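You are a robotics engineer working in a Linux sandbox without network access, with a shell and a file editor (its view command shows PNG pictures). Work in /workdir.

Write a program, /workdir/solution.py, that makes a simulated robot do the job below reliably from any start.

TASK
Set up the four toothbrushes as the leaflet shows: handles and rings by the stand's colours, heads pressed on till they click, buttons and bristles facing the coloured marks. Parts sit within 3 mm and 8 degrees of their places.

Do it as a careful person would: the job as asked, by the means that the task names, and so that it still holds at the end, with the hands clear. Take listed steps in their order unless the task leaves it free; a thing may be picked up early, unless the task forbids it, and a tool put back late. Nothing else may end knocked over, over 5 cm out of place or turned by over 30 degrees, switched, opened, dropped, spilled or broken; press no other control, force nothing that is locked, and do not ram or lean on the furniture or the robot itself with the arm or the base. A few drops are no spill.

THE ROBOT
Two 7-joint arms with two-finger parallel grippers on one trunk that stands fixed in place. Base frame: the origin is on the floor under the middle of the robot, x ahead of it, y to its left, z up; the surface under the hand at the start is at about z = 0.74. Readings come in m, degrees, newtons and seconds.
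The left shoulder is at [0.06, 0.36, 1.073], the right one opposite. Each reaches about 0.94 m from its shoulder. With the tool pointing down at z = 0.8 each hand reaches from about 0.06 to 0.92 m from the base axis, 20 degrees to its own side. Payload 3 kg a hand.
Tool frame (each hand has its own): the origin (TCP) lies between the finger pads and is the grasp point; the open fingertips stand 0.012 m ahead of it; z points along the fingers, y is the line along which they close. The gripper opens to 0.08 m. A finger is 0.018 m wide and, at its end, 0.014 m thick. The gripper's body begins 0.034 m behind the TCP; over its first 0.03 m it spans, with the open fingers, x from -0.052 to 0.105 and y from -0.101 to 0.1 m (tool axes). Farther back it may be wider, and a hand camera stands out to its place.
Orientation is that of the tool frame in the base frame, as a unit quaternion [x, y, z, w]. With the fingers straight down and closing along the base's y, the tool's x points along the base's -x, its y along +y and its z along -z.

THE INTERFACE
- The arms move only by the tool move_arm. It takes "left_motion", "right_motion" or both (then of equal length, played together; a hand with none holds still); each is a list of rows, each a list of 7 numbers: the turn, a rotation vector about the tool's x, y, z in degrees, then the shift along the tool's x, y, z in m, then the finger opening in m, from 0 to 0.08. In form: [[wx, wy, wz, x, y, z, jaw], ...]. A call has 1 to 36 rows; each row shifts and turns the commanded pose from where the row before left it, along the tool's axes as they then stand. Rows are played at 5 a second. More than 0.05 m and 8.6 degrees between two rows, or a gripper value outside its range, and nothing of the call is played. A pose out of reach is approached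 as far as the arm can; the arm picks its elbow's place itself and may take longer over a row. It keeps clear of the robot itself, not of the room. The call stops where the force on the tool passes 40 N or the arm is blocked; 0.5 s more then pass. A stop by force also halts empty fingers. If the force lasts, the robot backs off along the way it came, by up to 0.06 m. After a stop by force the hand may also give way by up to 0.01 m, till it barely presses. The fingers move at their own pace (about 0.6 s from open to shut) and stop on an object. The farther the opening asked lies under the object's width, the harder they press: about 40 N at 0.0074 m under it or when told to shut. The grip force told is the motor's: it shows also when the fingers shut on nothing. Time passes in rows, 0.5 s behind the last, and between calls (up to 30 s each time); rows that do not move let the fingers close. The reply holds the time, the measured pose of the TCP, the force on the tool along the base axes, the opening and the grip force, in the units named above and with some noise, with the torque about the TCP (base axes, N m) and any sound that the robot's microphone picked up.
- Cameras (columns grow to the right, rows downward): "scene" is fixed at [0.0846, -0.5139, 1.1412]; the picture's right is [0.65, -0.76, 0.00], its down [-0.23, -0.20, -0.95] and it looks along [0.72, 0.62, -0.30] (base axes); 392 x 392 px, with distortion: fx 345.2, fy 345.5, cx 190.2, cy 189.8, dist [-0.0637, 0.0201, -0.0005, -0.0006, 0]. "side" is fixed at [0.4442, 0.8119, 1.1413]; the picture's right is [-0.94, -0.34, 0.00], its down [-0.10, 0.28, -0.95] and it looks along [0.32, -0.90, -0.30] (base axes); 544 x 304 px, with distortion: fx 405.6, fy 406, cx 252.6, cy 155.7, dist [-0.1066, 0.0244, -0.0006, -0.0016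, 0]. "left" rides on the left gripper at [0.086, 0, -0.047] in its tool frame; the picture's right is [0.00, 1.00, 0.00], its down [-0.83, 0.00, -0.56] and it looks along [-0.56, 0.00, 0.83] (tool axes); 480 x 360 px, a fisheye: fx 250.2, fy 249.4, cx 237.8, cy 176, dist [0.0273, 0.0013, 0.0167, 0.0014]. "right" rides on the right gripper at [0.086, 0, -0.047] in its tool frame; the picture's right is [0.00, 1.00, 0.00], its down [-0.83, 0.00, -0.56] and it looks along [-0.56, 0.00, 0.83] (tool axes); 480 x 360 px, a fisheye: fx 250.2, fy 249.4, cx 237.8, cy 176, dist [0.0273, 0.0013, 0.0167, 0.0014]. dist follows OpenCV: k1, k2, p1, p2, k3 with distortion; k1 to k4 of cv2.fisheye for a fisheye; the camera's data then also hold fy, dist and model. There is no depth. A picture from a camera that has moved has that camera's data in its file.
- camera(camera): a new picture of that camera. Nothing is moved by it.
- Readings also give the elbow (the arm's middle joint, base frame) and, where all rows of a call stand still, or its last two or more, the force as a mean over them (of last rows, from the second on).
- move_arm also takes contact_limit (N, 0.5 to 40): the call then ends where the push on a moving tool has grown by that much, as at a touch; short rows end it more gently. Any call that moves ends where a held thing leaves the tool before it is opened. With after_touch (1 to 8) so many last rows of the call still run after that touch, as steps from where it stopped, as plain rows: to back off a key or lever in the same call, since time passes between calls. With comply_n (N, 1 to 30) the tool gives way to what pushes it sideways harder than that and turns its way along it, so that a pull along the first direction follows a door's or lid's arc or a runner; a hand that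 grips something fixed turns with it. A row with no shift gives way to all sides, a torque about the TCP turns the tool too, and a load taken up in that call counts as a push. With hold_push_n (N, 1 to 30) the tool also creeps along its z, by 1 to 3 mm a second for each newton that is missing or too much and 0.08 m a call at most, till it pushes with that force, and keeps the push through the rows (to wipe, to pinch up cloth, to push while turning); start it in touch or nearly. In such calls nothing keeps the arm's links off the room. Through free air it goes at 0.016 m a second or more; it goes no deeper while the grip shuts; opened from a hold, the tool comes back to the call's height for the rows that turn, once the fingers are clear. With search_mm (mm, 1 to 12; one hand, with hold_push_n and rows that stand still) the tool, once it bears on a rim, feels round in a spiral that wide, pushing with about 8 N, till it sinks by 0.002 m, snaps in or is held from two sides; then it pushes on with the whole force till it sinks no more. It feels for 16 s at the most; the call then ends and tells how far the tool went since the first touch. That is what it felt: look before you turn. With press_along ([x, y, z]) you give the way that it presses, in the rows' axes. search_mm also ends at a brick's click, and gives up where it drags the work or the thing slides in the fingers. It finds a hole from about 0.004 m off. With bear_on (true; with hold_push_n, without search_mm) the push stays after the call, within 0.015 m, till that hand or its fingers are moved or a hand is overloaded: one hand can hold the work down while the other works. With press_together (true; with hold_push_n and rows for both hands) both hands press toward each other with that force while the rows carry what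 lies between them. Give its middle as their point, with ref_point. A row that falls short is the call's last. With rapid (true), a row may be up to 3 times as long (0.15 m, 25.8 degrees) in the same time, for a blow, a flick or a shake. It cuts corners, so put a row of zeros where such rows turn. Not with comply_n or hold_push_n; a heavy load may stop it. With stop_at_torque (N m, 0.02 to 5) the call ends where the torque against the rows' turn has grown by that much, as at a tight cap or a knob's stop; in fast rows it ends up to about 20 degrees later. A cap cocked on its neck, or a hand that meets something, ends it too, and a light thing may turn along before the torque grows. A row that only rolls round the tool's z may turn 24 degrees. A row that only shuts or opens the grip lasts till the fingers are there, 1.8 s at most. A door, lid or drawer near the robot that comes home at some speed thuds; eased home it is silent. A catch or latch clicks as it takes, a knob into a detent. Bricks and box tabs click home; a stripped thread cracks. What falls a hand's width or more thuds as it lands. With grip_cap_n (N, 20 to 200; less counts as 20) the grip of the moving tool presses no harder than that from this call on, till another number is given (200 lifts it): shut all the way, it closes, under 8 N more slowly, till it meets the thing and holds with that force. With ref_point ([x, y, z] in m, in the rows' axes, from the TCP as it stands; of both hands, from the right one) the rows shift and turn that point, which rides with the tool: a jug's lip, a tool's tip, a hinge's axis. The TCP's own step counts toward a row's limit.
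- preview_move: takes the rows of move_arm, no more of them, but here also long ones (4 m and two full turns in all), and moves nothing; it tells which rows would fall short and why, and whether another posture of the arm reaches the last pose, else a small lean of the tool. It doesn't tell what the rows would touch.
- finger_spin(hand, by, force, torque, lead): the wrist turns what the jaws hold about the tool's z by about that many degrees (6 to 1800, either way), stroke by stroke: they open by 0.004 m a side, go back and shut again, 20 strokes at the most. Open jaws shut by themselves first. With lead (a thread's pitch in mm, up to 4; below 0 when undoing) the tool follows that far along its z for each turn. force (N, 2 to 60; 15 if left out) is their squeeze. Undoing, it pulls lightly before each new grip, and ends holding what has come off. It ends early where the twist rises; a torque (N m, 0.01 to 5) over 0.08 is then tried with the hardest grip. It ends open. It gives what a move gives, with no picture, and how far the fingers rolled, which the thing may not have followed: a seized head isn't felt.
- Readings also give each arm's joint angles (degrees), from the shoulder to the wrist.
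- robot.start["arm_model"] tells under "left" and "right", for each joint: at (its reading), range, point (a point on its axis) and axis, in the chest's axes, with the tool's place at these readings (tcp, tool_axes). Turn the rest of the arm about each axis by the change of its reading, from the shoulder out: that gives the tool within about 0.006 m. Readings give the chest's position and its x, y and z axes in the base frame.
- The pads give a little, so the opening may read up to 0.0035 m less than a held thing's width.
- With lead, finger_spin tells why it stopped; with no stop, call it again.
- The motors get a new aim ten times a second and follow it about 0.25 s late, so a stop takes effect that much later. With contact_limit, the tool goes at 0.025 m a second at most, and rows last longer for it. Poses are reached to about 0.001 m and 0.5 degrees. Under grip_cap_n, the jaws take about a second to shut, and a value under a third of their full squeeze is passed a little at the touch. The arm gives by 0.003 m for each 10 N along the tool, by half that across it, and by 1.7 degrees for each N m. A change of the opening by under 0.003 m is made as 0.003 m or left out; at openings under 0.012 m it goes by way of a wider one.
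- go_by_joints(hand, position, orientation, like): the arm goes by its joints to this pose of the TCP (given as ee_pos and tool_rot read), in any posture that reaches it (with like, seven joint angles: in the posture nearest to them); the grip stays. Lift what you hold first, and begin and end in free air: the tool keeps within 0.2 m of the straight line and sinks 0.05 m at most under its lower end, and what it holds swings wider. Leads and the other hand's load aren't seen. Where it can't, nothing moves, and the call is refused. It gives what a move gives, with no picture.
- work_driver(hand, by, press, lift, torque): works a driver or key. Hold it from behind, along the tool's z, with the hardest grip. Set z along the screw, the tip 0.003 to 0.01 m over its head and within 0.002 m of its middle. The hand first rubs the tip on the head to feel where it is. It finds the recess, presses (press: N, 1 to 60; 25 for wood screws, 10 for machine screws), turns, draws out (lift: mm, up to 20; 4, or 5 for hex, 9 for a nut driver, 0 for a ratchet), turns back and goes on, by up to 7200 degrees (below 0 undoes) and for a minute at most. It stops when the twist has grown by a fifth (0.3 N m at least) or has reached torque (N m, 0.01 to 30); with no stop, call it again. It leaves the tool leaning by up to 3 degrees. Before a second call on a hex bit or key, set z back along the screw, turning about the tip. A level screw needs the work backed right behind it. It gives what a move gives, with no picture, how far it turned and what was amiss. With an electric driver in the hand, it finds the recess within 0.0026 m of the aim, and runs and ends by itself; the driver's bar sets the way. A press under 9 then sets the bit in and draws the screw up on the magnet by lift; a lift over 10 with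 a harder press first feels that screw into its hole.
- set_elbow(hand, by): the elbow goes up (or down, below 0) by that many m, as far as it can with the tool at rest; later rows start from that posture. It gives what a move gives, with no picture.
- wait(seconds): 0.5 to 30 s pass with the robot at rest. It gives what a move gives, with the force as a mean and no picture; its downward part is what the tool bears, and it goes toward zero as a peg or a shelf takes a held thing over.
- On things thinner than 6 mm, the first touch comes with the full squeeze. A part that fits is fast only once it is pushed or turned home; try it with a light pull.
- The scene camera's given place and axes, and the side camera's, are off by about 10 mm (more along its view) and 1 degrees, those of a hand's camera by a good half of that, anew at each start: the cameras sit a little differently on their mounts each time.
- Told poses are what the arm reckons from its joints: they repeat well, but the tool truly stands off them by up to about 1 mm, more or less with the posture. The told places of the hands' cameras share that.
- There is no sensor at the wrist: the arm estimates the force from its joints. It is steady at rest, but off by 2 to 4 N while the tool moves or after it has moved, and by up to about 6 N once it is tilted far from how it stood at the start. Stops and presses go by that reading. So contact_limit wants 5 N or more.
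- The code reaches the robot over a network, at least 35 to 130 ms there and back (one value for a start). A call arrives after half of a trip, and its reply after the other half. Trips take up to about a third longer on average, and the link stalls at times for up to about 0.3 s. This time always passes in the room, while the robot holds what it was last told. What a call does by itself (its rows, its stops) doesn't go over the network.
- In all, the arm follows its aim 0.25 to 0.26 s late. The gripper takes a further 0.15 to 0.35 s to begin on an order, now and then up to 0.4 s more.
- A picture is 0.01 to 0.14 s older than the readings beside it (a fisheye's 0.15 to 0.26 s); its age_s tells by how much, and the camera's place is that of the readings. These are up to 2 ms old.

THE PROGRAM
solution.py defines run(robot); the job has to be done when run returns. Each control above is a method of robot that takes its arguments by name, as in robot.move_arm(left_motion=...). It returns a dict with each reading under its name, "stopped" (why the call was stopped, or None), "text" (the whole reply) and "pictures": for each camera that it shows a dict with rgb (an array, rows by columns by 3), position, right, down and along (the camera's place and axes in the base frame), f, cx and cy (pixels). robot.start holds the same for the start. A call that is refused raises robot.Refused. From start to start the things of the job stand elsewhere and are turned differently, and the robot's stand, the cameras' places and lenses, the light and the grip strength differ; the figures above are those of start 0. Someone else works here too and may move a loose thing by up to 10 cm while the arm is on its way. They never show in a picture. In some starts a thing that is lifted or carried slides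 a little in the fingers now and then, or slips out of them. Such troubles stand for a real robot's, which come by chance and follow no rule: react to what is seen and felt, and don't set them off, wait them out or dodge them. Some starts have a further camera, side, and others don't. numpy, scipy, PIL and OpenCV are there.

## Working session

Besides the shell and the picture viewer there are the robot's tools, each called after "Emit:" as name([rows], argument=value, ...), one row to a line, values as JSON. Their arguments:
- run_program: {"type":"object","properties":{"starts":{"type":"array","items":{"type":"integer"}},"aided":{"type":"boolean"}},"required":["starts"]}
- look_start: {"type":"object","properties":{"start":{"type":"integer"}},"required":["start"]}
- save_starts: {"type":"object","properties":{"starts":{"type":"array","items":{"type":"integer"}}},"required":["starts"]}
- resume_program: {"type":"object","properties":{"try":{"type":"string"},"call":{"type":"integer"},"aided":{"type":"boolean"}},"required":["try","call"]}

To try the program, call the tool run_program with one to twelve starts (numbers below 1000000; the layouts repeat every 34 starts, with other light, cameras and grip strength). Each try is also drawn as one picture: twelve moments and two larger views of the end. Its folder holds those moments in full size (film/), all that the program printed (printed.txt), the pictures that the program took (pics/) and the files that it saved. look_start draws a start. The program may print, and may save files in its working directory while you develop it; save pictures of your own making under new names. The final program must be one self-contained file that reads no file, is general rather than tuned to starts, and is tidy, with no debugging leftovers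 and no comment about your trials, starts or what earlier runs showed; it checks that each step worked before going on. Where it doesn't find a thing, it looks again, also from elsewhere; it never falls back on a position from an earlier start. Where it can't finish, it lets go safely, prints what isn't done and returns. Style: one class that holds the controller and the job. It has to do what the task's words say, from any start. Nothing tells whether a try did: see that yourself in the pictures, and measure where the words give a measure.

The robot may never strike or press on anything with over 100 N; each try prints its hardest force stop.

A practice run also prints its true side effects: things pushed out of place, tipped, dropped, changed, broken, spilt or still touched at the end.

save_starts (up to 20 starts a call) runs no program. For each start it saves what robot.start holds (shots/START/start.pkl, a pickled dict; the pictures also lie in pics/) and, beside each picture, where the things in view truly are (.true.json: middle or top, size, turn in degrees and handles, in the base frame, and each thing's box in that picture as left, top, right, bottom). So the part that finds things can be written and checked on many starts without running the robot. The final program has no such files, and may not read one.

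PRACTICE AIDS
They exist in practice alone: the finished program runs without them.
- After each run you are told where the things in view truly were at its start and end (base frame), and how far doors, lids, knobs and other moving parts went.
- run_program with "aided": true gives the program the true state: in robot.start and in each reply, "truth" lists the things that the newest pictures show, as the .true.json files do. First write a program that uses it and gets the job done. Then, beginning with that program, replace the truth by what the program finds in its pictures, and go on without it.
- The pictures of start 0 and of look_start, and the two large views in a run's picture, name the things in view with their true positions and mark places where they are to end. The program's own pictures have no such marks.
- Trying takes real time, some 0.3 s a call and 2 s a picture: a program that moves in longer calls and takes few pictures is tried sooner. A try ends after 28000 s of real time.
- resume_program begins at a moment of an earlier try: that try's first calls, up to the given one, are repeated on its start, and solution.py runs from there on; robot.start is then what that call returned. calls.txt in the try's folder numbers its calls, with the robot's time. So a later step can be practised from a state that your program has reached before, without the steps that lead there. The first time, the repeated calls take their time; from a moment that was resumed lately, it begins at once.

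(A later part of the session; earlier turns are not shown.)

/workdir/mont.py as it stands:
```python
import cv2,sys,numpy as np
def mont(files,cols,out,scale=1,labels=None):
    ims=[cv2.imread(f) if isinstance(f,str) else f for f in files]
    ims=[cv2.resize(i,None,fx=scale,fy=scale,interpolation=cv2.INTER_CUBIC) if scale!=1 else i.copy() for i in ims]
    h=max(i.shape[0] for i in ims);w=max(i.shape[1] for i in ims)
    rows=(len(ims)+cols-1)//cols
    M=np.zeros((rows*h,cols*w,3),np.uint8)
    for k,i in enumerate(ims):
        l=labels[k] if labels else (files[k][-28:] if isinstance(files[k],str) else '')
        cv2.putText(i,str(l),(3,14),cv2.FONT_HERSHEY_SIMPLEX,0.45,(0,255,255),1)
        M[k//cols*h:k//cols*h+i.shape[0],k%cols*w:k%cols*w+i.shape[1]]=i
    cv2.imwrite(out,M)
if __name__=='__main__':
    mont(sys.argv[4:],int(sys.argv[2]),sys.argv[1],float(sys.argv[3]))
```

View /workdir/v/a.png

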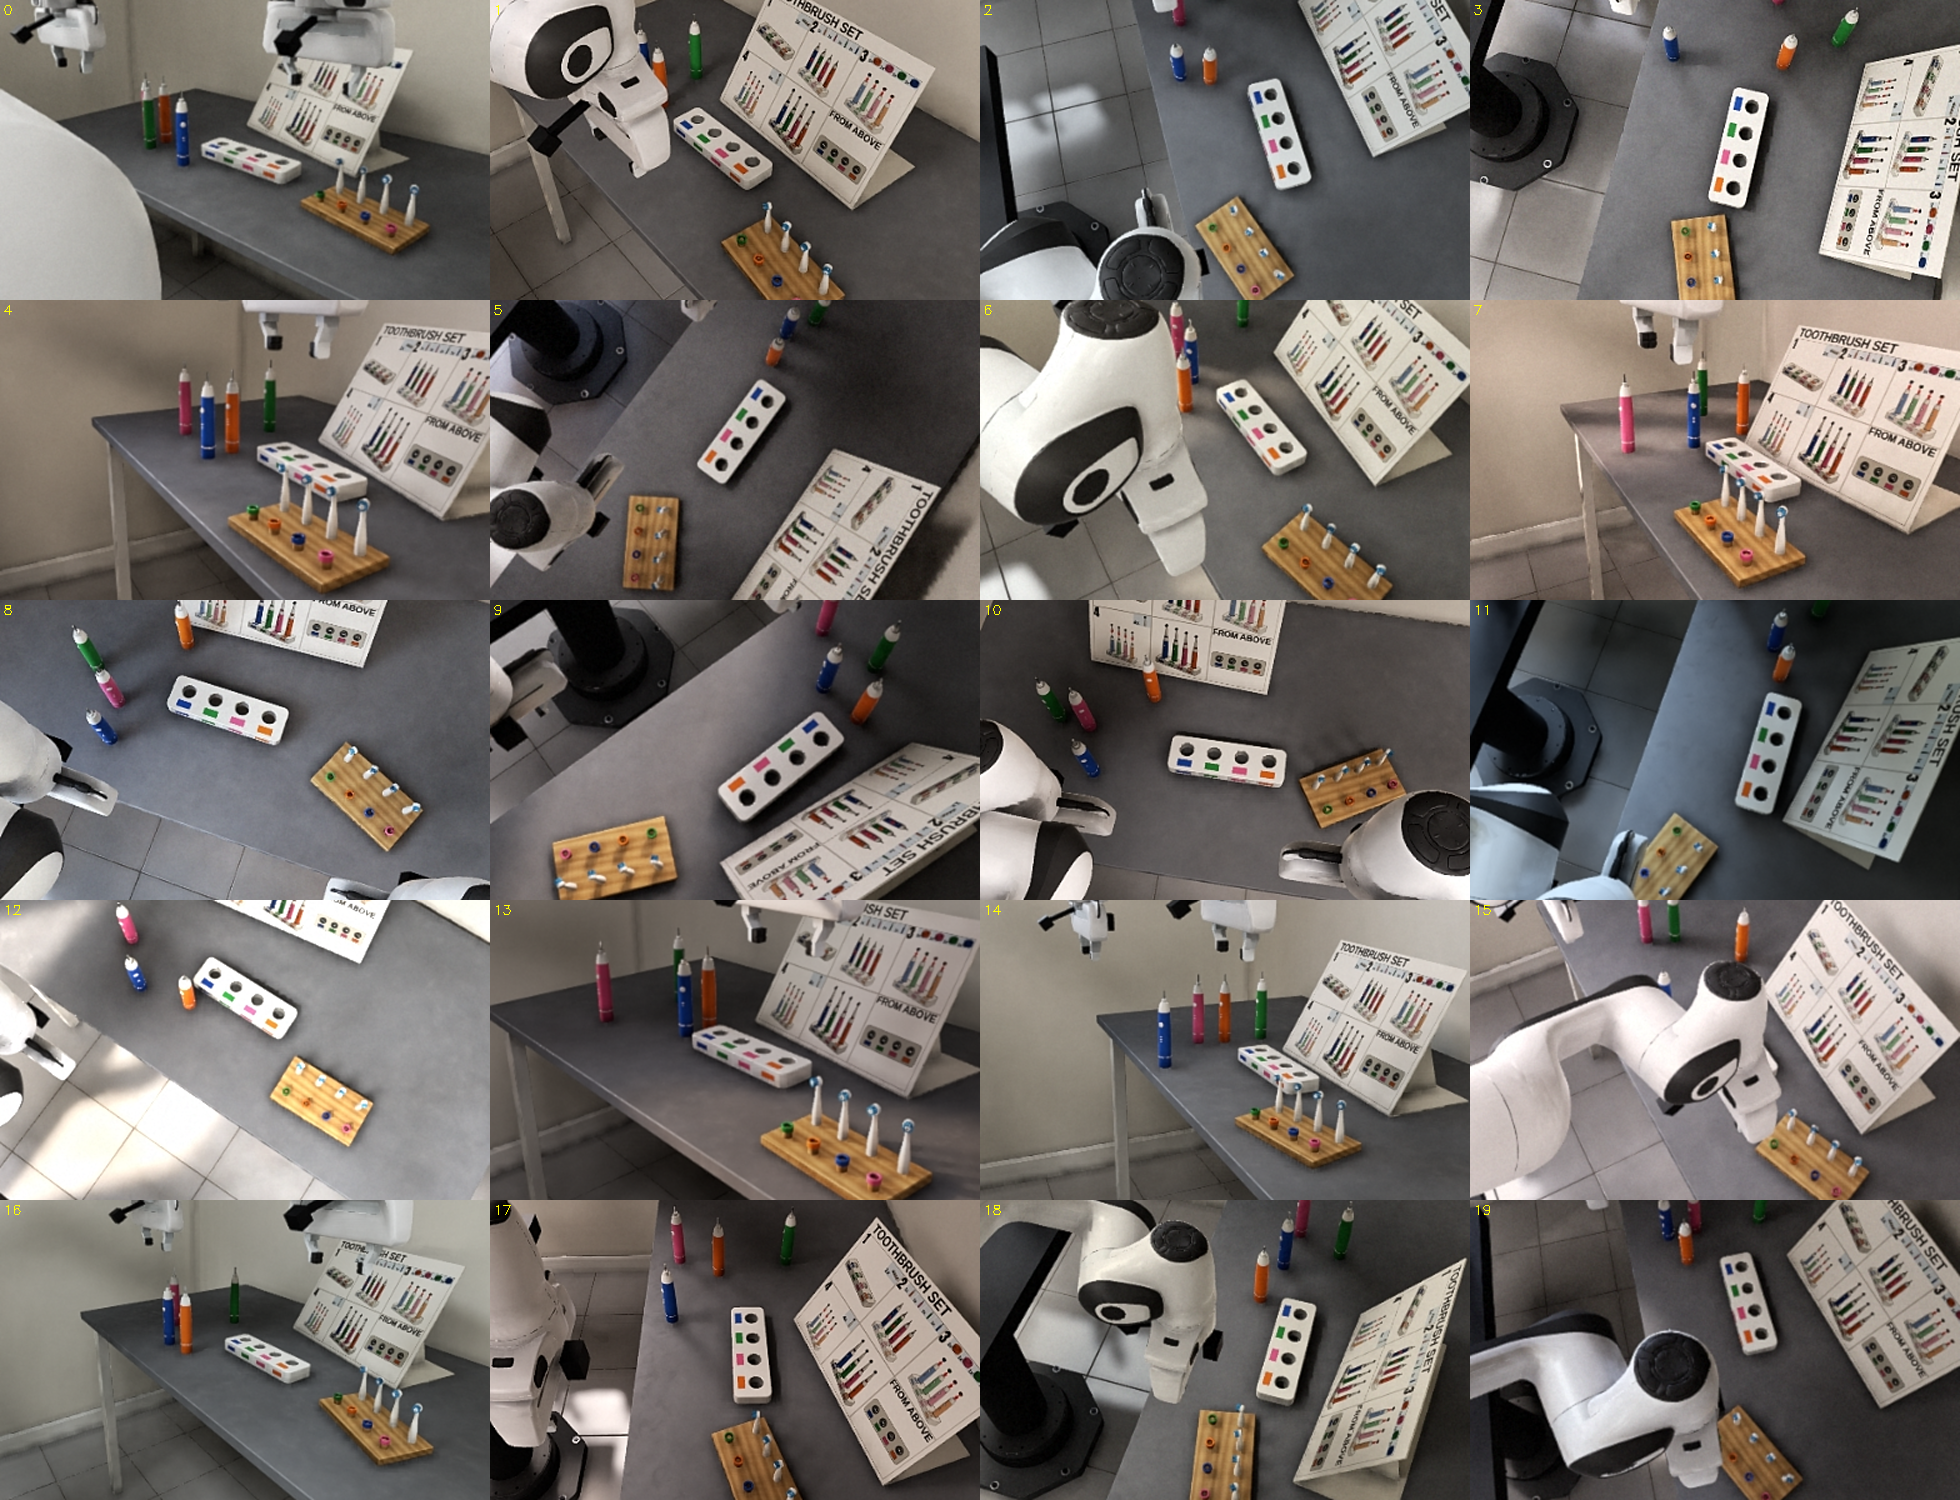

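View /workdir/v/b.png

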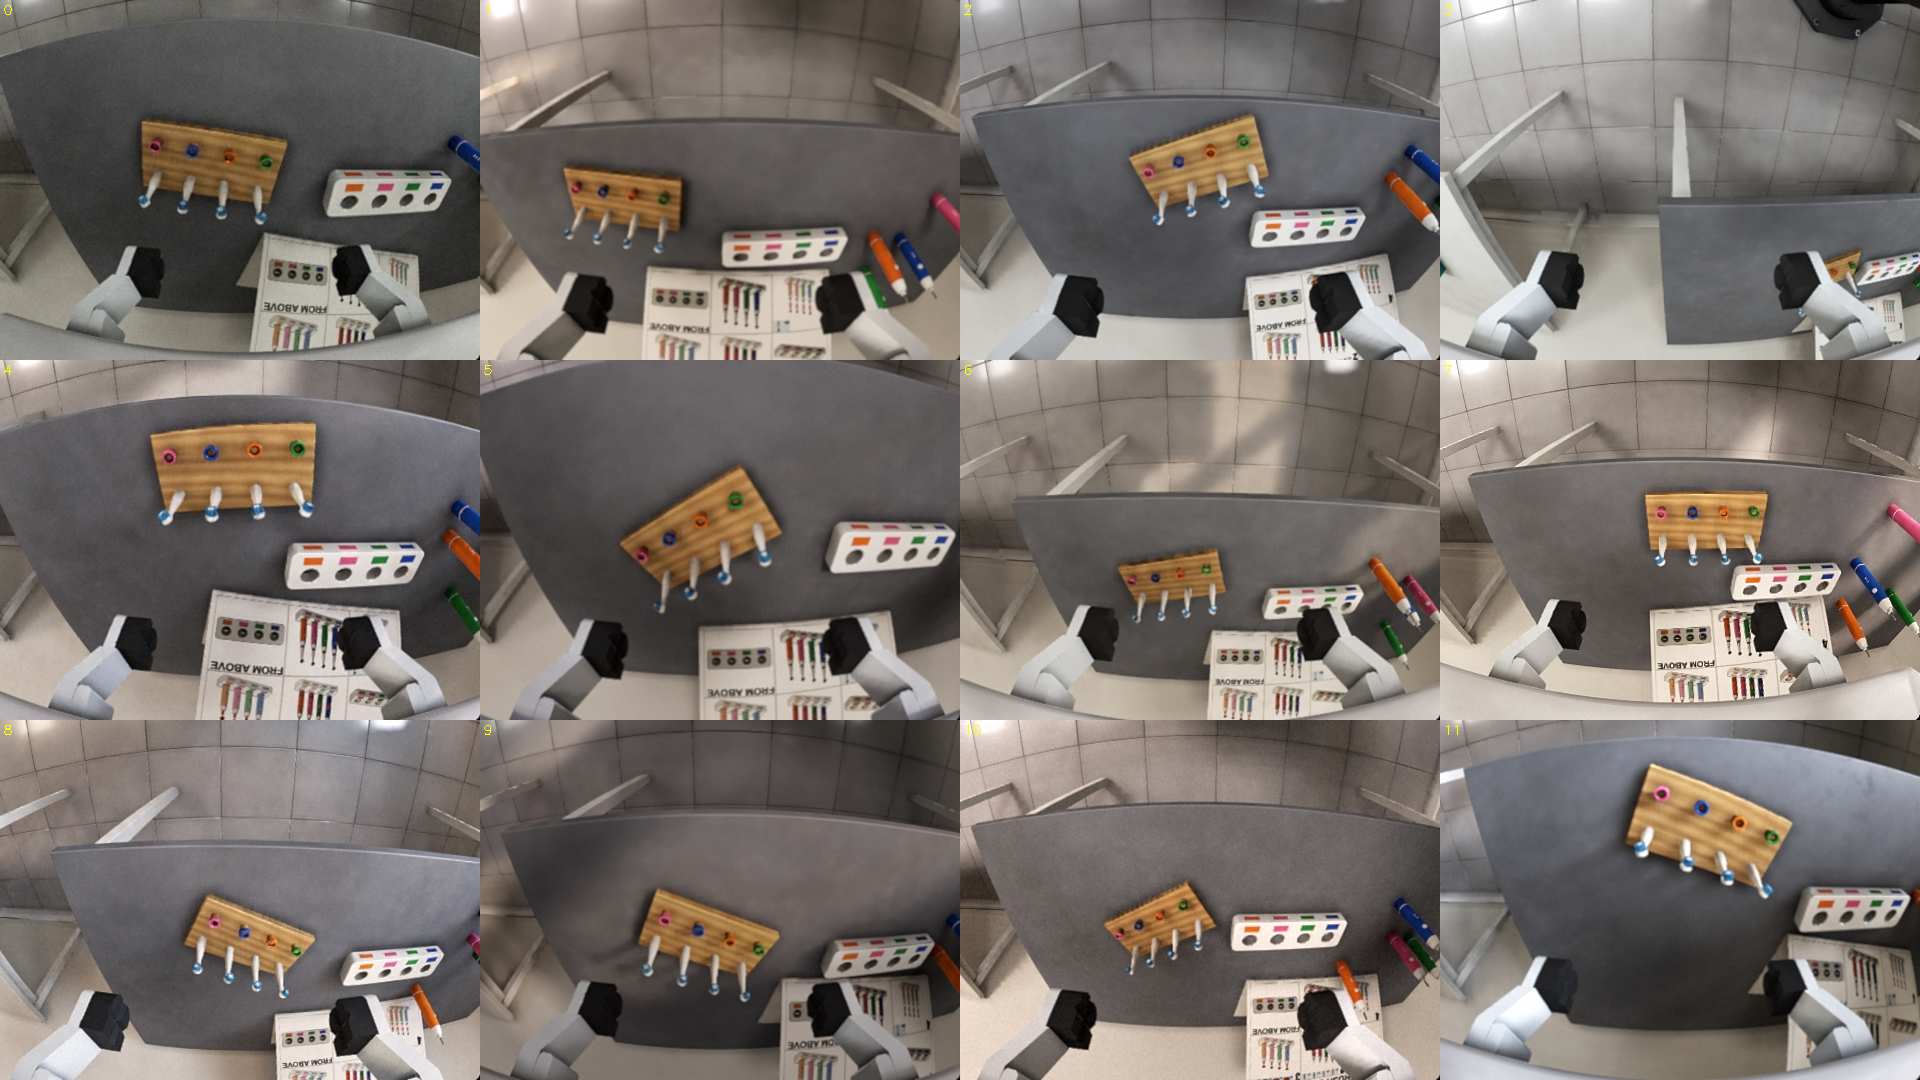

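```bash
cd /workdir; cat > lay.py <<'E'
import json,glob,pickle,numpy as np
def truth(s):
    T={}
    for f in glob.glob(f'shots/{s}/pics/*.true.json'):
        for t in json.load(open(f))['things']:
            T[(t['name'],tuple(t['centre']))]=t
    return list(T.values())
def start(s): return pickle.load(open(f'shots/{s}/start.pkl','rb'))
E
python3 - <<'E'
from lay import *
L=np.array([.06,.36]);R=np.array([.06,-.36])
for s in range(34):
    T=truth(s)
    H={t['name'].split()[0]:np.array(t['centre'][:2]) for t in T if 'handle' in t['name']}
    Rg={t['name'].split()[0]:np.array(t['centre'][:2]) for t in T if 'ring' in t['name']}
    st=[t for t in T if 'stand' in t['name']]
    d=min(np.linalg.norm(H[a]-H[b]) for a in H for b in H if a<b)
    o=f"{s} hmax {max(np.linalg.norm(h-L) for h in H.values()):.3f} mind {d:.3f}"
    if st:
        c=np.array(st[0]['centre'][:2]); W=[c+[.008,y] for y in (.084,.028,-.028,-.084)]
        o+=' wL '+' '.join(f'{np.linalg.norm(w-L):.2f}' for w in W)+' wR '+' '.join(f'{np.linalg.norm(w-R):.2f}' for w in W)
    o+=' rL '+' '.join(f'{np.linalg.norm(Rg[c]-L):.2f}' for c in ('blue','green','pink','orange'))+' rR '+' '.join(f'{np.linalg.norm(Rg[c]-R):.2f}' for c in ('blue','green','pink','orange'))
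    print(o)
    for t in T:
        if t['name']=='leaflet' and s==4: print(t)
for s in (0,1,2,3):
    st=start(s); print({c:(p['f'],p['fy'],p['cx'],p['cy'],list(p['dist']),p['rgb'].shape) for c,p in st['pictures'].items() if c in('left','right')})
    from scipy.spatial.transform import Rotation as Ro
    for c in ('left','right'):
        Rm=Ro.from_quat(st[c+'_tool_rot']).as_matrix();p=st['pictures'][c]
        print(np.round(Rm.T@(p['position']-st[c+'_ee_pos']),4),np.round(Rm.T@p['along'],3))
E
```

```text
0 hmax 0.696 mind 0.057 wL 0.76 0.78 0.80 0.83 wR 0.88 0.85 0.82 0.80 rL 0.90 0.85 0.93 0.87 rR 0.64 0.68 0.63 0.66
1 hmax 0.865 mind 0.088 wL 0.80 0.82 0.85 0.88 wR 0.83 0.80 0.78 0.76 rL 0.92 0.85 0.96 0.89 rR 0.57 0.59 0.57 0.58
2 hmax 0.685 mind 0.070 wL 0.75 0.76 0.78 0.80 wR 0.91 0.87 0.84 0.82 rL 0.76 0.67 0.81 0.72 rR 0.59 0.60 0.60 0.60
3 hmax 0.886 mind 0.133 wL 0.80 0.82 0.85 0.88 wR 0.83 0.80 0.78 0.76 rL 0.98 0.89 1.03 0.93 rR 0.69 0.66 0.70 0.67
4 hmax 0.878 mind 0.062 wL 0.82 0.84 0.87 0.89 wR 0.89 0.87 0.84 0.82 rL 0.83 0.76 0.87 0.79 rR 0.60 0.62 0.59 0.61
{'name': 'leaflet', 'centre': [1.032, -0.06, 0.873], 'size': [0.42, 0.193, 0.265], 'yaw': -102.0, 'tilt': 0, 'foot_top_z': [0.74, 1.005], 'box': [24, 220, 221, 366]}
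5 hmax 0.700 mind 0.072 wL 0.76 0.78 0.80 0.83 wR 0.88 0.85 0.82 0.80 rL 0.96 0.86 1.01 0.91 rR 0.69 0.65 0.72 0.67
6 hmax 0.922 mind 0.086 wL 0.80 0.81 0.83 0.85 wR 0.95 0.92 0.89 0.86 rL 0.91 0.83 0.96 0.87 rR 0.69 0.68 0.69 0.68
7 hmax 0.841 mind 0.145 wL 0.78 0.80 0.82 0.85 wR 0.85 0.82 0.80 0.78 rL 0.79 0.72 0.83 0.76 rR 0.57 0.60 0.56 0.58
8 hmax 0.895 mind 0.082 wL 0.79 0.80 0.81 0.83 wR 0.98 0.94 0.91 0.89 rL 0.85 0.83 0.86 0.84 rR 0.68 0.75 0.65 0.71
9 hmax 0.746 mind 0.089 wL 0.76 0.78 0.80 0.83 wR 0.88 0.85 0.82 0.80 rL 0.91 0.88 0.93 0.89 rR 0.63 0.69 0.61 0.66
10 hmax 0.856 mind 0.071 wL 0.75 0.76 0.78 0.80 wR 0.91 0.87 0.84 0.82 rL 0.89 0.80 0.94 0.84 rR 0.71 0.69 0.72 0.70
11 hmax 0.738 mind 0.070 wL 0.76 0.78 0.80 0.83 wR 0.88 0.85 0.82 0.80 rL 0.82 0.78 0.85 0.80 rR 0.57 0.62 0.54 0.59
12 hmax 0.909 mind 0.124 rL 0.81 0.75 0.85 0.78 rR 0.67 0.71 0.66 0.69
13 hmax 0.844 mind 0.058 wL 0.75 0.76 0.78 0.80 wR 0.91 0.87 0.84 0.82 rL 0.82 0.76 0.85 0.79 rR 0.58 0.61 0.56 0.59
14 hmax 0.865 mind 0.067 wL 0.81 0.83 0.85 0.87 wR 0.92 0.89 0.86 0.84 rL 0.89 0.81 0.93 0.85 rR 0.64 0.64 0.64 0.63
15 hmax 0.861 mind 0.071 rL 0.96 0.87 1.00 0.91 rR 0.69 0.67 0.71 0.68
16 hmax 0.835 mind 0.076 wL 0.76 0.78 0.80 0.83 wR 0.88 0.85 0.82 0.80 rL 0.93 0.89 0.95 0.91 rR 0.66 0.71 0.64 0.68
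17 hmax 0.837 mind 0.115 rL 1.00 0.91 1.04 0.95 rR 0.70 0.67 0.72 0.69
18 hmax 0.777 mind 0.111 wL 0.76 0.78 0.80 0.83 wR 0.88 0.85 0.82 0.80 rL 0.88 0.80 0.92 0.84 rR 0.64 0.65 0.65 0.64
19 hmax 0.814 mind 0.068 wL 0.76 0.78 0.80 0.83 wR 0.88 0.85 0.82 0.80 rL 0.92 0.83 0.97 0.88 rR 0.62 0.59 0.64 0.60
20 hmax 0.760 mind 0.057 wL 0.76 0.78 0.80 0.83 wR 0.88 0.85 0.82 0.80 rL 0.89 0.82 0.92 0.86 rR 0.65 0.68 0.64 0.66
21 hmax 0.873 mind 0.104 wL 0.80 0.81 0.83 0.85 wR 0.95 0.92 0.89 0.86 rL 0.87 0.82 0.90 0.85 rR 0.63 0.67 0.61 0.65
22 hmax 0.910 mind 0.092 rL 0.93 0.90 0.95 0.91 rR 0.67 0.72 0.64 0.69
23 hmax 0.730 mind 0.076 wL 0.81 0.83 0.85 0.87 wR 0.92 0.89 0.86 0.84 rL 0.85 0.79 0.89 0.82 rR 0.64 0.66 0.63 0.65
24 hmax 0.854 mind 0.143 wL 0.79 0.80 0.81 0.83 wR 0.98 0.94 0.91 0.89 rL 0.81 0.77 0.83 0.79 rR 0.69 0.75 0.66 0.72
25 hmax 0.831 mind 0.056 wL 0.76 0.78 0.80 0.83 wR 0.88 0.85 0.82 0.80 rL 0.89 0.80 0.94 0.85 rR 0.59 0.56 0.61 0.57
26 hmax 0.757 mind 0.088 wL 0.76 0.78 0.80 0.83 wR 0.88 0.85 0.82 0.80 rL 0.89 0.80 0.93 0.85 rR 0.60 0.60 0.61 0.60
27 hmax 0.803 mind 0.057 wL 0.82 0.84 0.87 0.89 wR 0.89 0.87 0.84 0.82 rL 0.85 0.79 0.88 0.82 rR 0.61 0.65 0.60 0.63
28 hmax 0.822 mind 0.089 wL 0.78 0.80 0.82 0.85 wR 0.85 0.82 0.80 0.78 rL 0.83 0.82 0.85 0.83 rR 0.57 0.65 0.53 0.61
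29 hmax 0.865 mind 0.063 wL 0.80 0.82 0.85 0.88 wR 0.83 0.80 0.78 0.76 rL 0.99 0.96 1.01 0.98 rR 0.70 0.75 0.68 0.73
30 hmax 0.826 mind 0.112 wL 0.76 0.78 0.80 0.83 wR 0.88 0.85 0.82 0.80 rL 0.88 0.86 0.89 0.87 rR 0.65 0.72 0.62 0.68
31 hmax 0.751 mind 0.073 wL 0.82 0.84 0.87 0.89 wR 0.89 0.87 0.84 0.82 rL 0.90 0.82 0.95 0.86 rR 0.62 0.61 0.63 0.61
32 hmax 0.804 mind 0.073 wL 0.78 0.80 0.82 0.85 wR 0.85 0.82 0.80 0.78 rL 0.90 0.82 0.95 0.86 rR 0.55 0.55 0.56 0.55
33 hmax 0.872 mind 0.076 wL 0.84 0.86 0.87 0.89 wR 0.99 0.96 0.93 0.91 rL 0.82 0.79 0.85 0.80 rR 0.68 0.74 0.66 0.71
{'right': (250.2, 249.4, 237.8, 176.0, [np.float64(0.0273), np.float64(0.0013), np.float64(0.0167), np.float64(0.0014)], (360, 480, 3)), 'left': (250.2, 249.4, 237.8, 176.0, [np.float64(0.0273), np.float64(0.0013), np.float64(0.0167), np.float64(0.0014)], (360, 480, 3))}
[ 0.0862 -0.0004 -0.047 ] [-0.562 -0.002  0.827]
[ 0.0865 -0.0005 -0.0478] [-0.562 -0.001  0.827]
{'right': (250.2, 249.4, 237.8, 176.0, [np.float64(0.0273), np.float64(0.0013), np.float64(0.0167), np.float64(0.0014)], (360, 480, 3)), 'left': (250.2, 249.4, 237.8, 176.0, [np.float64(0.0273), np.float64(0.0013), np.float64(0.0167), np.float64(0.0014)], (360, 480, 3))}
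[ 0.0865 -0.0002 -0.0472] [-0.563 -0.     0.827]
[ 0.0862 -0.0003 -0.0479] [-0.562 -0.001  0.827]
{'right': (250.2, 249.4, 237.8, 176.0, [np.float64(0.0273), np.float64(0.0013), np.float64(0.0167), np.float64(0.0014)], (360, 480, 3)), 'left': (250.2, 249.4, 237.8, 176.0, [np.float64(0.0273), np.float64(0.0013), np.float64(0.0167), np.float64(0.0014)], (360, 480, 3))}
[ 0.0857  0.0008 -0.0471] [-0.562  0.002  0.827]
[ 0.0856  0.0006 -0.0477] [-0.562  0.002  0.827]
{'right': (250.2, 249.4, 237.8, 176.0, [np.float64(0.0273), np.float64(0.0013), np.float64(0.0167), np.float64(0.0014)], (360, 480, 3)), 'left': (250.2, 249.4, 237.8, 176.0, [np.float64(0.0273), np.float64(0.0013), np.float64(0.0167), np.float64(0.0014)], (360, 480, 3))}
[ 0.0859 -0.0006 -0.0473] [-0.561 -0.     0.828]
[ 0.0865 -0.0008 -0.048 ] [-0.561 -0.002  0.828]
```

```bash
cd /workdir; cat > base.py <<'E'
import numpy as np, cv2, pickle, time
from scipy.spatial.transform import Rotation as Rot
def frame(az,tilt,flip=True):
    R=Rot.from_euler('ZY',[az,180-tilt],degrees=True).as_matrix()
    return R@np.diag([-1,-1,1.]) if flip else R
class C:
    def __init__(s,robot):
        s.r=robot; s.last=robot.start; s.jaw={'left':.08,'right':.08}; s.log=[]
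    def pose(s,h):
        return np.array(s.last[h+'_ee_pos']),Rot.from_quat(s.last[h+'_tool_rot']).as_matrix()
    def rows(s,h,wps,step=.03,turn=8):
        p,R=s.pose(h); rows=[]
        for q,Q in wps:
            q=np.array(q,float); Q=R if Q is None else Q
            w=Rot.from_matrix(R.T@Q).as_rotvec()
            n=int(max(1,np.ceil(np.linalg.norm(q-p)/step),np.ceil(np.degrees(np.linalg.norm(w))/turn)))
            d=(q-p)/n
            for i in range(n):
                rows.append([*np.degrees(w/n),*(R.T@d),s.jaw[h]])
                R=R@Rot.from_rotvec(w/n).as_matrix()
            p=q
        return [[float(v) for v in r] for r in rows]
    def play(s,h,rows,say=False,**k):
        for i in range(0,len(rows),36):
            s.last=s.r.move_arm(**{h+'_motion':rows[i:i+36]},**k)
            if s.last['stopped']: break
        if say or s.last['stopped']: s.say(h)
        return s.last
    def say(s,h,tag=''):
        L=s.last
        extra=[l for l in L['text'].split('\n') if not l.startswith(('left_','right_','time_s','chest'))]
        print(tag,h,'t',L['time_s'],L[h+'_ee_pos'],'F',L[h+'_force'],'T',L[h+'_wrist_torque'],'w',L[h+'_width'],L[h+'_grasp_force'],'q',L[h+'_joint angles'],extra)
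    def go(s,h,p,R=None,step=.03,say=False,**k):
        L=s.play(h,s.rows(h,[(p,R)],step),say,**k)
        q,Q=s.pose(h)
        e=np.linalg.norm(q-p); a=0 if R is None else np.degrees(Rot.from_matrix(Q.T@R).magnitude())
        if e>.002 or a>1: print('  off',h,np.round(q-p,4),round(a,1),L[h+'_joint angles'])
        return L
    def flip(s,h):
        sg=1 if h=='left' else -1
        s.play(h,[[0,0,sg*22.5,0,0,0,s.jaw[h]]]*8,True)
    def grip(s,h,w,**k):
        s.jaw[h]=w
        return s.play(h,[[0,0,0,0,0,0,w]],True,**k)
    def snap(s,cam,tag=''):
        L=s.r.camera(camera=cam); s.log.append((tag,cam,L)); return L
    def save(s):
        pickle.dump(s.log,open('log.pkl','wb'))
def things(L,name):
    return [t for t in L['truth'] if name in t['name']]
E
cat > e1.py <<'E'
def run(robot):
    c=C(robot)
    print(robot.start['truth'][:2])
    c.go('left',[.5,.27,1.05]);print(c.last['text']);print(c.last.keys(),list(c.last['pictures']))
    c.flip('left');c.flip('right')
    c.go('right',[.6,-.25,1.0],frame(10,45),say=True);c.snap('right')
    c.go('right',[.68,-.27,.87],frame(0,35),say=True);c.snap('right')
    c.go('right',[.68,-.275,.80],frame(0,45),say=True);c.snap('right')
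    c.go('right',[.62,-.275,.80],frame(0,60),say=True);c.snap('right')
    c.go('right',[.65,-.2,1.0],frame(20,60),say=True);c.snap('right')
    c.go('right',[.78,0,.95],frame(20,80),say=True);c.snap('right')
    c.go('right',[.78,0,.87],frame(20,45),say=True);c.snap('right')
    c.go('right',[.77,0,.81],frame(20,45),say=True);c.snap('right')
    c.go('right',[.65,-.1,1.0],frame(20,60),say=True)
    c.go('left',[.55,.2,1.05],frame(-10,45),say=True);c.snap('left')
    c.go('left',[.6,.18,.95],frame(-10,60),say=True);c.snap('left')
    c.go('left',[.64,.17,.89],frame(-10,60),say=True);c.snap('left')
    c.go('left',[.681,.164,.88],frame(-10,60),say=True);c.snap('left')
    c.go('right',[.55,-.1,.95],frame(60,90),say=True);c.snap('right');c.snap('scene');c.snap('side')
    c.save()
E
cat base.py e1.py > solution.py
```

```text
(no output)
```

Emit:
run_program(starts=[0], aided=true)

```text
start 0: the program ran to its end; ended at 34 s after 32 calls; force stops 0; side effects: none; picture: runs/003_start0/film.png
truly, at the start (base frame, m): blue toothbrush handle middle [0.681, 0.164, 0.828], turned -33.0 degrees; blue marker ring middle [0.695, -0.275, 0.768], turned -100.0 degrees; green toothbrush handle middle [0.697, 0.306, 0.828], turned -131.0 degrees; green marker ring middle [0.713, -0.177, 0.768], turned -100.0 degrees; pink toothbrush handle middle [0.753, 0.385, 0.828], turned -74.0 degrees; pink marker ring middle [0.686, -0.324, 0.768], turned -100.0 degrees; orange toothbrush handle middle [0.754, 0.312, 0.828], turned -130.0 degrees; orange marker ring middle [0.704, -0.226, 0.768], turned -100.0 degrees; brush head middle [0.767, -0.186, 0.79], turned -120.0 degrees; brush head middle [0.758, -0.236, 0.79], turned -85.0 degrees; brush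 head middle [0.749, -0.285, 0.79], turned -100.0 degrees; brush head middle [0.74, -0.335, 0.79], turned -70.0 degrees; brush head board middle [0.727, -0.255, 0.754], turned -100.0 degrees; toothbrush charging stand middle [0.778, 0.05, 0.755], turned -90.0 degrees
truly, at the end (base frame, m): blue toothbrush handle middle [0.681, 0.164, 0.828], turned -33.0 degrees; blue marker ring middle [0.695, -0.275, 0.768], turned -100.0 degrees; green toothbrush handle middle [0.697, 0.306, 0.828], turned -131.0 degrees; green marker ring middle [0.713, -0.177, 0.768], turned -100.0 degrees; pink toothbrush handle middle [0.753, 0.385, 0.828], turned -74.0 degrees; orange toothbrush handle middle [0.754, 0.312, 0.828], turned -130.0 degrees; orange marker ring middle [0.704, -0.226, 0.768], turned -100.0 degrees; brush head middle [0.767, -0.186, 0.79], turned -120.0 degrees; brush head middle [0.758, -0.236, 0.79], turned -85.0 degrees; brush head middle [0.749, -0.285, 0.79], turned -100.0 degrees; brush head middle [0.74, -0.335, 0.79], turned -70.0 degrees; toothbrush charging stand middle [0.778, 0.05, 0.755], turned -90.0 degrees; brush head board middle [0.727, -0.255, 0.754], turned -100.0 degrees; leaflet middle [1.028, 0.008, 0.873], turned -106.0 degrees
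-163.6, 46.0, -43.5]
 right t 17.6 [0.7408, -0.0663, 0.9187] F [-4.0, -2.5, -1.9] T [-0.07, -0.4, 0.02] w 0.08 0.0 q [8.3, 35.5, 17.2, 104.7, -163.7, 36.1, -20.4] ['right hand out of reach, approached as far as the arm can: row 10 (row 10: joint 5 at its end (1 is at the shoulder); short by 0.027 m and 3.0 degrees)', "right joints allow a turn about the tool's z of: [160.0, -200.0]"]
  off right [-0.0392 -0.0663 -0.0313] 7.3 [8.3, 35.5, 17.2, 104.7, -163.7, 36.1, -20.4]
 right t 19.8 [0.7801, -0.0001, 0.8696] F [-2.1, -1.7, -1.1] T [-0.02, -0.2, 0.1] w 0.08 0.1 q [11.7, 52.8, 12.8, 81.3, -81.2, 7.0, -106.6] ["right joints allow a turn about the tool's z of: [340.0, -100.0]"]
 right t 21.0 [0.7696, 0.0006, 0.8112] F [-1.8, -1.5, -1.3] T [0.05, -0.34, 0.0] w 0.08 0.0 q [16.6, 58.5, 6.1, 76.5, -93.2, 3.6, -90.7] ["right joints allow a turn about the tool's z of: [210.0, -110.0]"]
 right t 23.4 [0.651, -0.1013, 0.998] F [0.1, -2.2, -1.5] T [-0.08, -0.25, 0.05] w 0.08 0.1 q [-5.5, 16.2, 27.7, 116.5, -156.3, 12.0, -28.8] ["right joints allow a turn about the tool's z of: [230.0, -190.0]"]
  off right [ 0.001  -0.0013 -0.002 ] 0.4 [-5.5, 16.2, 27.7, 116.5, -156.3, 12.0, -28.8]
 left t 25.5 [0.5494, 0.1997, 1.0506] F [0.8, 1.0, -0.7] T [-0.27, -0.15, -0.44] w 0.08 0.0 q [-16.3, -13.0, 24.8, 150.6, -56.1, -6.8, -121.9] ["left joints allow a turn about the tool's z of: [100.0, -350.0]"]
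 left t 29.3 [0.6005, 0.1796, 0.9496] F [1.4, -0.4, -1.7] T [-0.14, -0.06, -0.33] w 0.08 0.1 q [116.9, -37.9, -100.9, 138.6, -147.6, 38.7, -58.6] ["left joints allow a turn about the tool's z of: [180.0, -220.0]"]
 left t 30.5 [0.6397, 0.171, 0.8905] F [0.2, 0.6, -1.9] T [-0.28, -0.12, -0.51] w 0.08 0.2 q [129.8, -47.9, -113.8, 130.2, -153.4, 42.3, -60.4] ["left joints allow a turn about the tool's z of: [180.0, -220.0]"]
 left t 31.5 [0.6808, 0.1639, 0.8793] F [1.2, 1.4, -2.1] T [-0.16, -0.27, -0.48] w 0.08 0.1 q [135.3, -52.7, -117.8, 121.5, -152.8, 40.3, -63.9] ["left joints allow a turn about the tool's z of: [170.0, -220.0]"]
 right t 33.6 [0.5913, -0.1014, 0.9714] F [-0.8, -1.3, -2.1] T [-0.21, -0.28, 0.1] w 0.08 0.1 q [-67.0, 98.7, 79.7, 129.9, -163.8, 21.7, -114.2] ['right hand out of reach, approached as far as the arm can: row 5 (row 5: joint 2, 5 at its end (1 is at the shoulder); short by 0.014 m and 6.0 degrees)', "right joints allow a turn about the tool's z of: [230.0, -90.0]"]
  off right [ 0.0413 -0.0014  0.0214] 20.3 [-67.0, 98.7, 79.7, 129.9, -163.8, 21.7, -114.2]
```

```bash
cd /workdir; ls runs/003_start0 runs/003_start0/pics | head -80; cat runs/003_start0/printed.txt | cut -c1-400 | head -50; cat runs/003_start0/calls.txt | head -8 | cut -c1-200; python3 - <<'E'
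import pickle,glob
from mont import mont
f=glob.glob('runs/003_start0/**/log.pkl',recursive=True);print(f)
L=pickle.load(open(f[0],'rb'))
mont([l['pictures'][c]['rgb'][...,::-1] for t,c,l in L],4,'v/a.png',1,labels=list(range(30)))
E
```

```text
runs/003_start0:
calls.txt
film
film.png
log.pkl
pics
printed.txt
solution.py

runs/003_start0/pics:
000_left.json
000_left.png
000_right.json
000_right.png
000_scene.json
000_scene.png
000_side.json
000_side.png
006_right.json
006_right.png
009_right.json
009_right.png
011_right.json
011_right.png
013_right.json
013_right.png
015_right.json
015_right.png
018_right.json
018_right.png
020_right.json
020_right.png
022_right.json
022_right.png
026_left.json
026_left.png
029_left.json
029_left.png
031_left.json
031_left.png
033_left.json
033_left.png
035_right.json
035_right.png
036_scene.json
036_scene.png
037_side.json
037_side.png
[{'name': 'blue toothbrush handle', 'centre': [0.681, 0.164, 0.828], 'size': [0.028, 0.028, 0.175], 'yaw': -33.0, 'tilt': 0, 'foot_top_z': [0.74, 0.915]}, {'name': 'blue marker ring', 'centre': [0.695, -0.275, 0.768], 'size': [0.017, 0.017, 0.008], 'yaw': -100.0, 'tilt': 0, 'foot_top_z': [0.764, 0.772]}]
time_s: 1.2
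left_ee_pos: [0.4997, 0.2705, 1.0498]
left_tool_rot: [0.0, 1.0, 0.001, 0.001]
left_force: [0.3, 0.8, -0.3]
left_wrist_torque: [-0.12, -0.04, -0.25]
left_width: 0.08
left_grasp_force: 0.0
left_joint angles: [6.8, -15.7, 4.6, 139.0, 1.4, 56.5, 10.5]
left_elbow: [0.0532, 0.3541, 1.399]
right_ee_pos: [0.631, -0.2095, 0.9985]
right_tool_rot: [0.0, 1.0, 0.0, 0.0]
right_force: [0.0, 0.4, -0.3]
right_wrist_torque: [-0.01, -0.09, 0.06]
right_width: 0.08
right_grasp_force: 0.1
right_joint angles: [10.5, 11.6, 4.5, 114.8, -1.1, 53.7, 15.6]
right_elbow: [0.2001, -0.327, 1.366]
left joints allow a turn about the tool's z of: [230.0, -110.0]
chest position: [0.0001, 0.0001, 1.0731]
chest axes: [[1.0, 0.0, 0.0], [0.0, 1.0, 0.0], [0.0, 0.0, 1.0]]
dict_keys(['stopped', 'text', 'time_s', 'left_ee_pos', 'left_tool_rot', 'left_force', 'left_wrist_torque', 'left_width', 'left_grasp_force', 'left_joint angles', 'left_elbow', 'right_ee_pos', 'right_tool_rot', 'right_force', 'right_wrist_torque', 'right_width', 'right_grasp_force', 'right_joint angles', 'right_elbow', "left joints allow a turn about the tool's z of", 'chest position', 'chest axes'
 left t 3.3 [0.4995, 0.27, 1.0495] F [0.5, 0.1, 0.3] T [-0.23, -0.15, -0.03] w 0.08 0.1 q [27.8, -16.3, -15.5, 139.1, -5.5, 56.5, -164.3] ["left joints allow a turn about the tool's z of: [50.0, -290.0]"]
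 right t 5.5 [0.6311, -0.2091, 0.9983] F [-0.7, -1.3, -2.0] T [0.18, -0.12, 0.04] w 0.08 0.0 q [-4.9, 12.4, 20.7, 114.6, -5.2, 53.9, -162.0] ["right joints allow a turn about the tool's z of: [280.0, -50.0]"]
 right t 8.9 [0.5985, -0.2498, 0.9998] F [-1.7, -0.6, -1.0] T [-0.1, -0.19, -0.13] w 0.08 0.0 q [-81.9, 26.3, 86.9, 137.2, -111.1, 15.8, -90.8] ["right joints allow a turn about the tool's z of: [240.0, -150.0]"]
 right t 10.8 [0.6804, -0.2706, 0.8695] F [-2.2, -0.3, -2.2] T [0.0, -0.28, -0.07] w 0.08 0.0 q [-52.4, 47.3, 59.4, 120.4, -107.0, 31.3, -97.6] ["right joints allow a turn about the tool's z of: [230.0, -110.0]"]
 right t 12.0 [0.6804, -0.2739, 0.801] F [-1.8, -1.6, -0.3] T [-0.02, -0.14, 0.0] w 0.08 0.1 q [-50.7, 57.8, 55.7, 118.8, -139.9, 36.1, -75.0] ["right joints allow a turn about the tool's z of: [220.0, -200.0]"]
 right t 13.7 [0.6198, -0.2769, 0.8001] F [-2.0, -1.8, -2.4] T [-0.08, -0.36, -0.02] w 0.08 0.0 q [-30.9, 35.5, 37.1, 133.3, -164.1, 46.1, -28.9] ["right joints allow a turn about the tool's z of: [0.0, 0.0]"]
 right t 14.8 [0.6223, -0.2687, 0.8178] F [-1.8, -1.9, -2.2] T [0.08, -0.37, -0.04] w 0.08 0.0 q [-48.0, 43.3, 52.5, 134.0, -163.6, 46.0, -43.5] ['right hand out of reach, approached as far as the arm can: row 1 (row 1: joint 5 at its end (1 is at the shoulder); short by 0.007 m and 1.0 degrees)', "right joints allow a turn about the tool's z of: [180.0, -170.0]"]
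  off right [-0.0277 -0.0687 -0.1822] 18.7 [-48.0, 43.3, 52.5, 134.0, -163.6, 46.0, -43.5]
 right t 17.6 [0.7408, -0.0663, 0.9187] F [-4.0, -2.5, -1.9] T [-0.07, -0.4, 0.02] w 0.08 0.0 q [8.3, 35.5, 17.2, 104.7, -163.7, 36.1, -20.4] ['right hand out of reach, approached as far as the arm can: row 10 (row 10: joint 5 at its end (1 is at the shoulder); short by 0.027 m and 3.0 degrees)', "right joints allow a turn about the tool's z of: [160.0, -200.0]"]
  off right [-0.0392 -0.0663 -0.0313] 7.3 [8.3, 35.5, 17.2, 104.7, -163.7, 36.1, -20.4]
 right t 19.8 [0.7801, -0.0001, 0.8696] F [-2.1, -1.7, -1.1] T [-0.02, -0.2, 0.1] w 0.08 0.1 q [11.7, 52.8, 12.8, 81.3, -81.2, 7.0, -106.6] ["right joints allow a turn about the tool's z of: [340.0, -100.0]"]
 right t 21.0 [0.7696, 0.0006, 0.8112] F [-1.8, -1.5, -1.3] T [0.05, -0.34, 0.0] w 0.08 0.0 q [16.6, 58.5, 6.1, 76.5, -93.2, 3.6, -90.7] ["right joints allow a turn about the tool's z of: [210.0, -110.0]"]
 right t 23.4 [0.651, -0.1013, 0.998] F [0.1, -2.2, -1.5] T [-0.08, -0.25, 0.05] w 0.08 0.1 q [-5.5, 16.2, 27.7, 116.5, -156.3, 12.0, -28.8] ["right joints allow a turn about the tool's z of: [230.0, -190.0]"]
  off right [ 0.001  -0.0013 -0.002 ] 0.4 [-5.5, 16.2, 27.7, 116.5, -156.3, 12.0, -28.8]
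 left t 25.5 [0.5494, 0.1997, 1.0506] F [0.8, 1.0, -0.7] T [-0.27, -0.15, -0.44] w 0.08 0.0 q [-16.3, -13.0, 24.8, 150.6, -56.1, -6.8, -121.9] ["left joints allow a turn about the tool's z of: [100.0, -350.0]"]
 left t 29.3 [0.6005, 0.1796, 0.9496] F [1.4, -0.4, -1.7] T [-0.14, -0.06, -0.33] w 0.08 0.1 q [116.9, -37.9, -100.9, 138.6, -147.6, 38.7, -58.6] ["left joints allow a turn about the tool's z of: [180.0, -220.0]"]
 left t 30.5 [0.6397, 0.171, 0.8905] F [0.2, 0.6, -1.9] T [-0.28, -0.12, -0.51] w 0.08 0.2 q [129.8, -47.9, -113.8, 130.2, -153.4, 42.3, -60.4] ["left joints allow a turn about the tool's z of: [180.0, -220.0]"]
 left t 31.5 [0.6808, 0.1639, 0.8793] F [1.2, 1.4, -2.1] T [-0.16, -0.27, -0.48] w 0.08 0.1 q [135.3, -52.7, -117.8, 121.5, -152.8, 40.3, -63.9] ["left joints allow a turn about the tool's z of: [170.0, -220.0]"]
 right t 33.6 [0.5913, -0.1014, 0.9714] F [-0.8, -1.3, -2.1] T [-0.21, -0.28, 0.1] w 0.08 0.1 q [-67.0, 98.7, 79.7, 129.9, -163.8, 21.7, -114.2] ['right hand out of reach, approached as far as the arm can: row 5 (row 5: joint 2, 5 at its end (1 is at the shoulder); short by 0.014 m and 6.0 degrees)', "right joints allow a turn about the tool's z of: [230.0, -90.0]"]
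  off right [ 0.0413 -0.0014  0.0214] 20.3 [-67.0, 98.7, 79.7, 129.9, -163.8, 21.7, -114.2]
1 1.2 s move_arm
2 3.3 s move_arm
3 5.5 s move_arm
4 8.9 s move_arm
5 8.9 s camera
6 10.8 s move_arm
7 10.8 s camera
8 12.0 s move_arm
['runs/003_start0/log.pkl']
```

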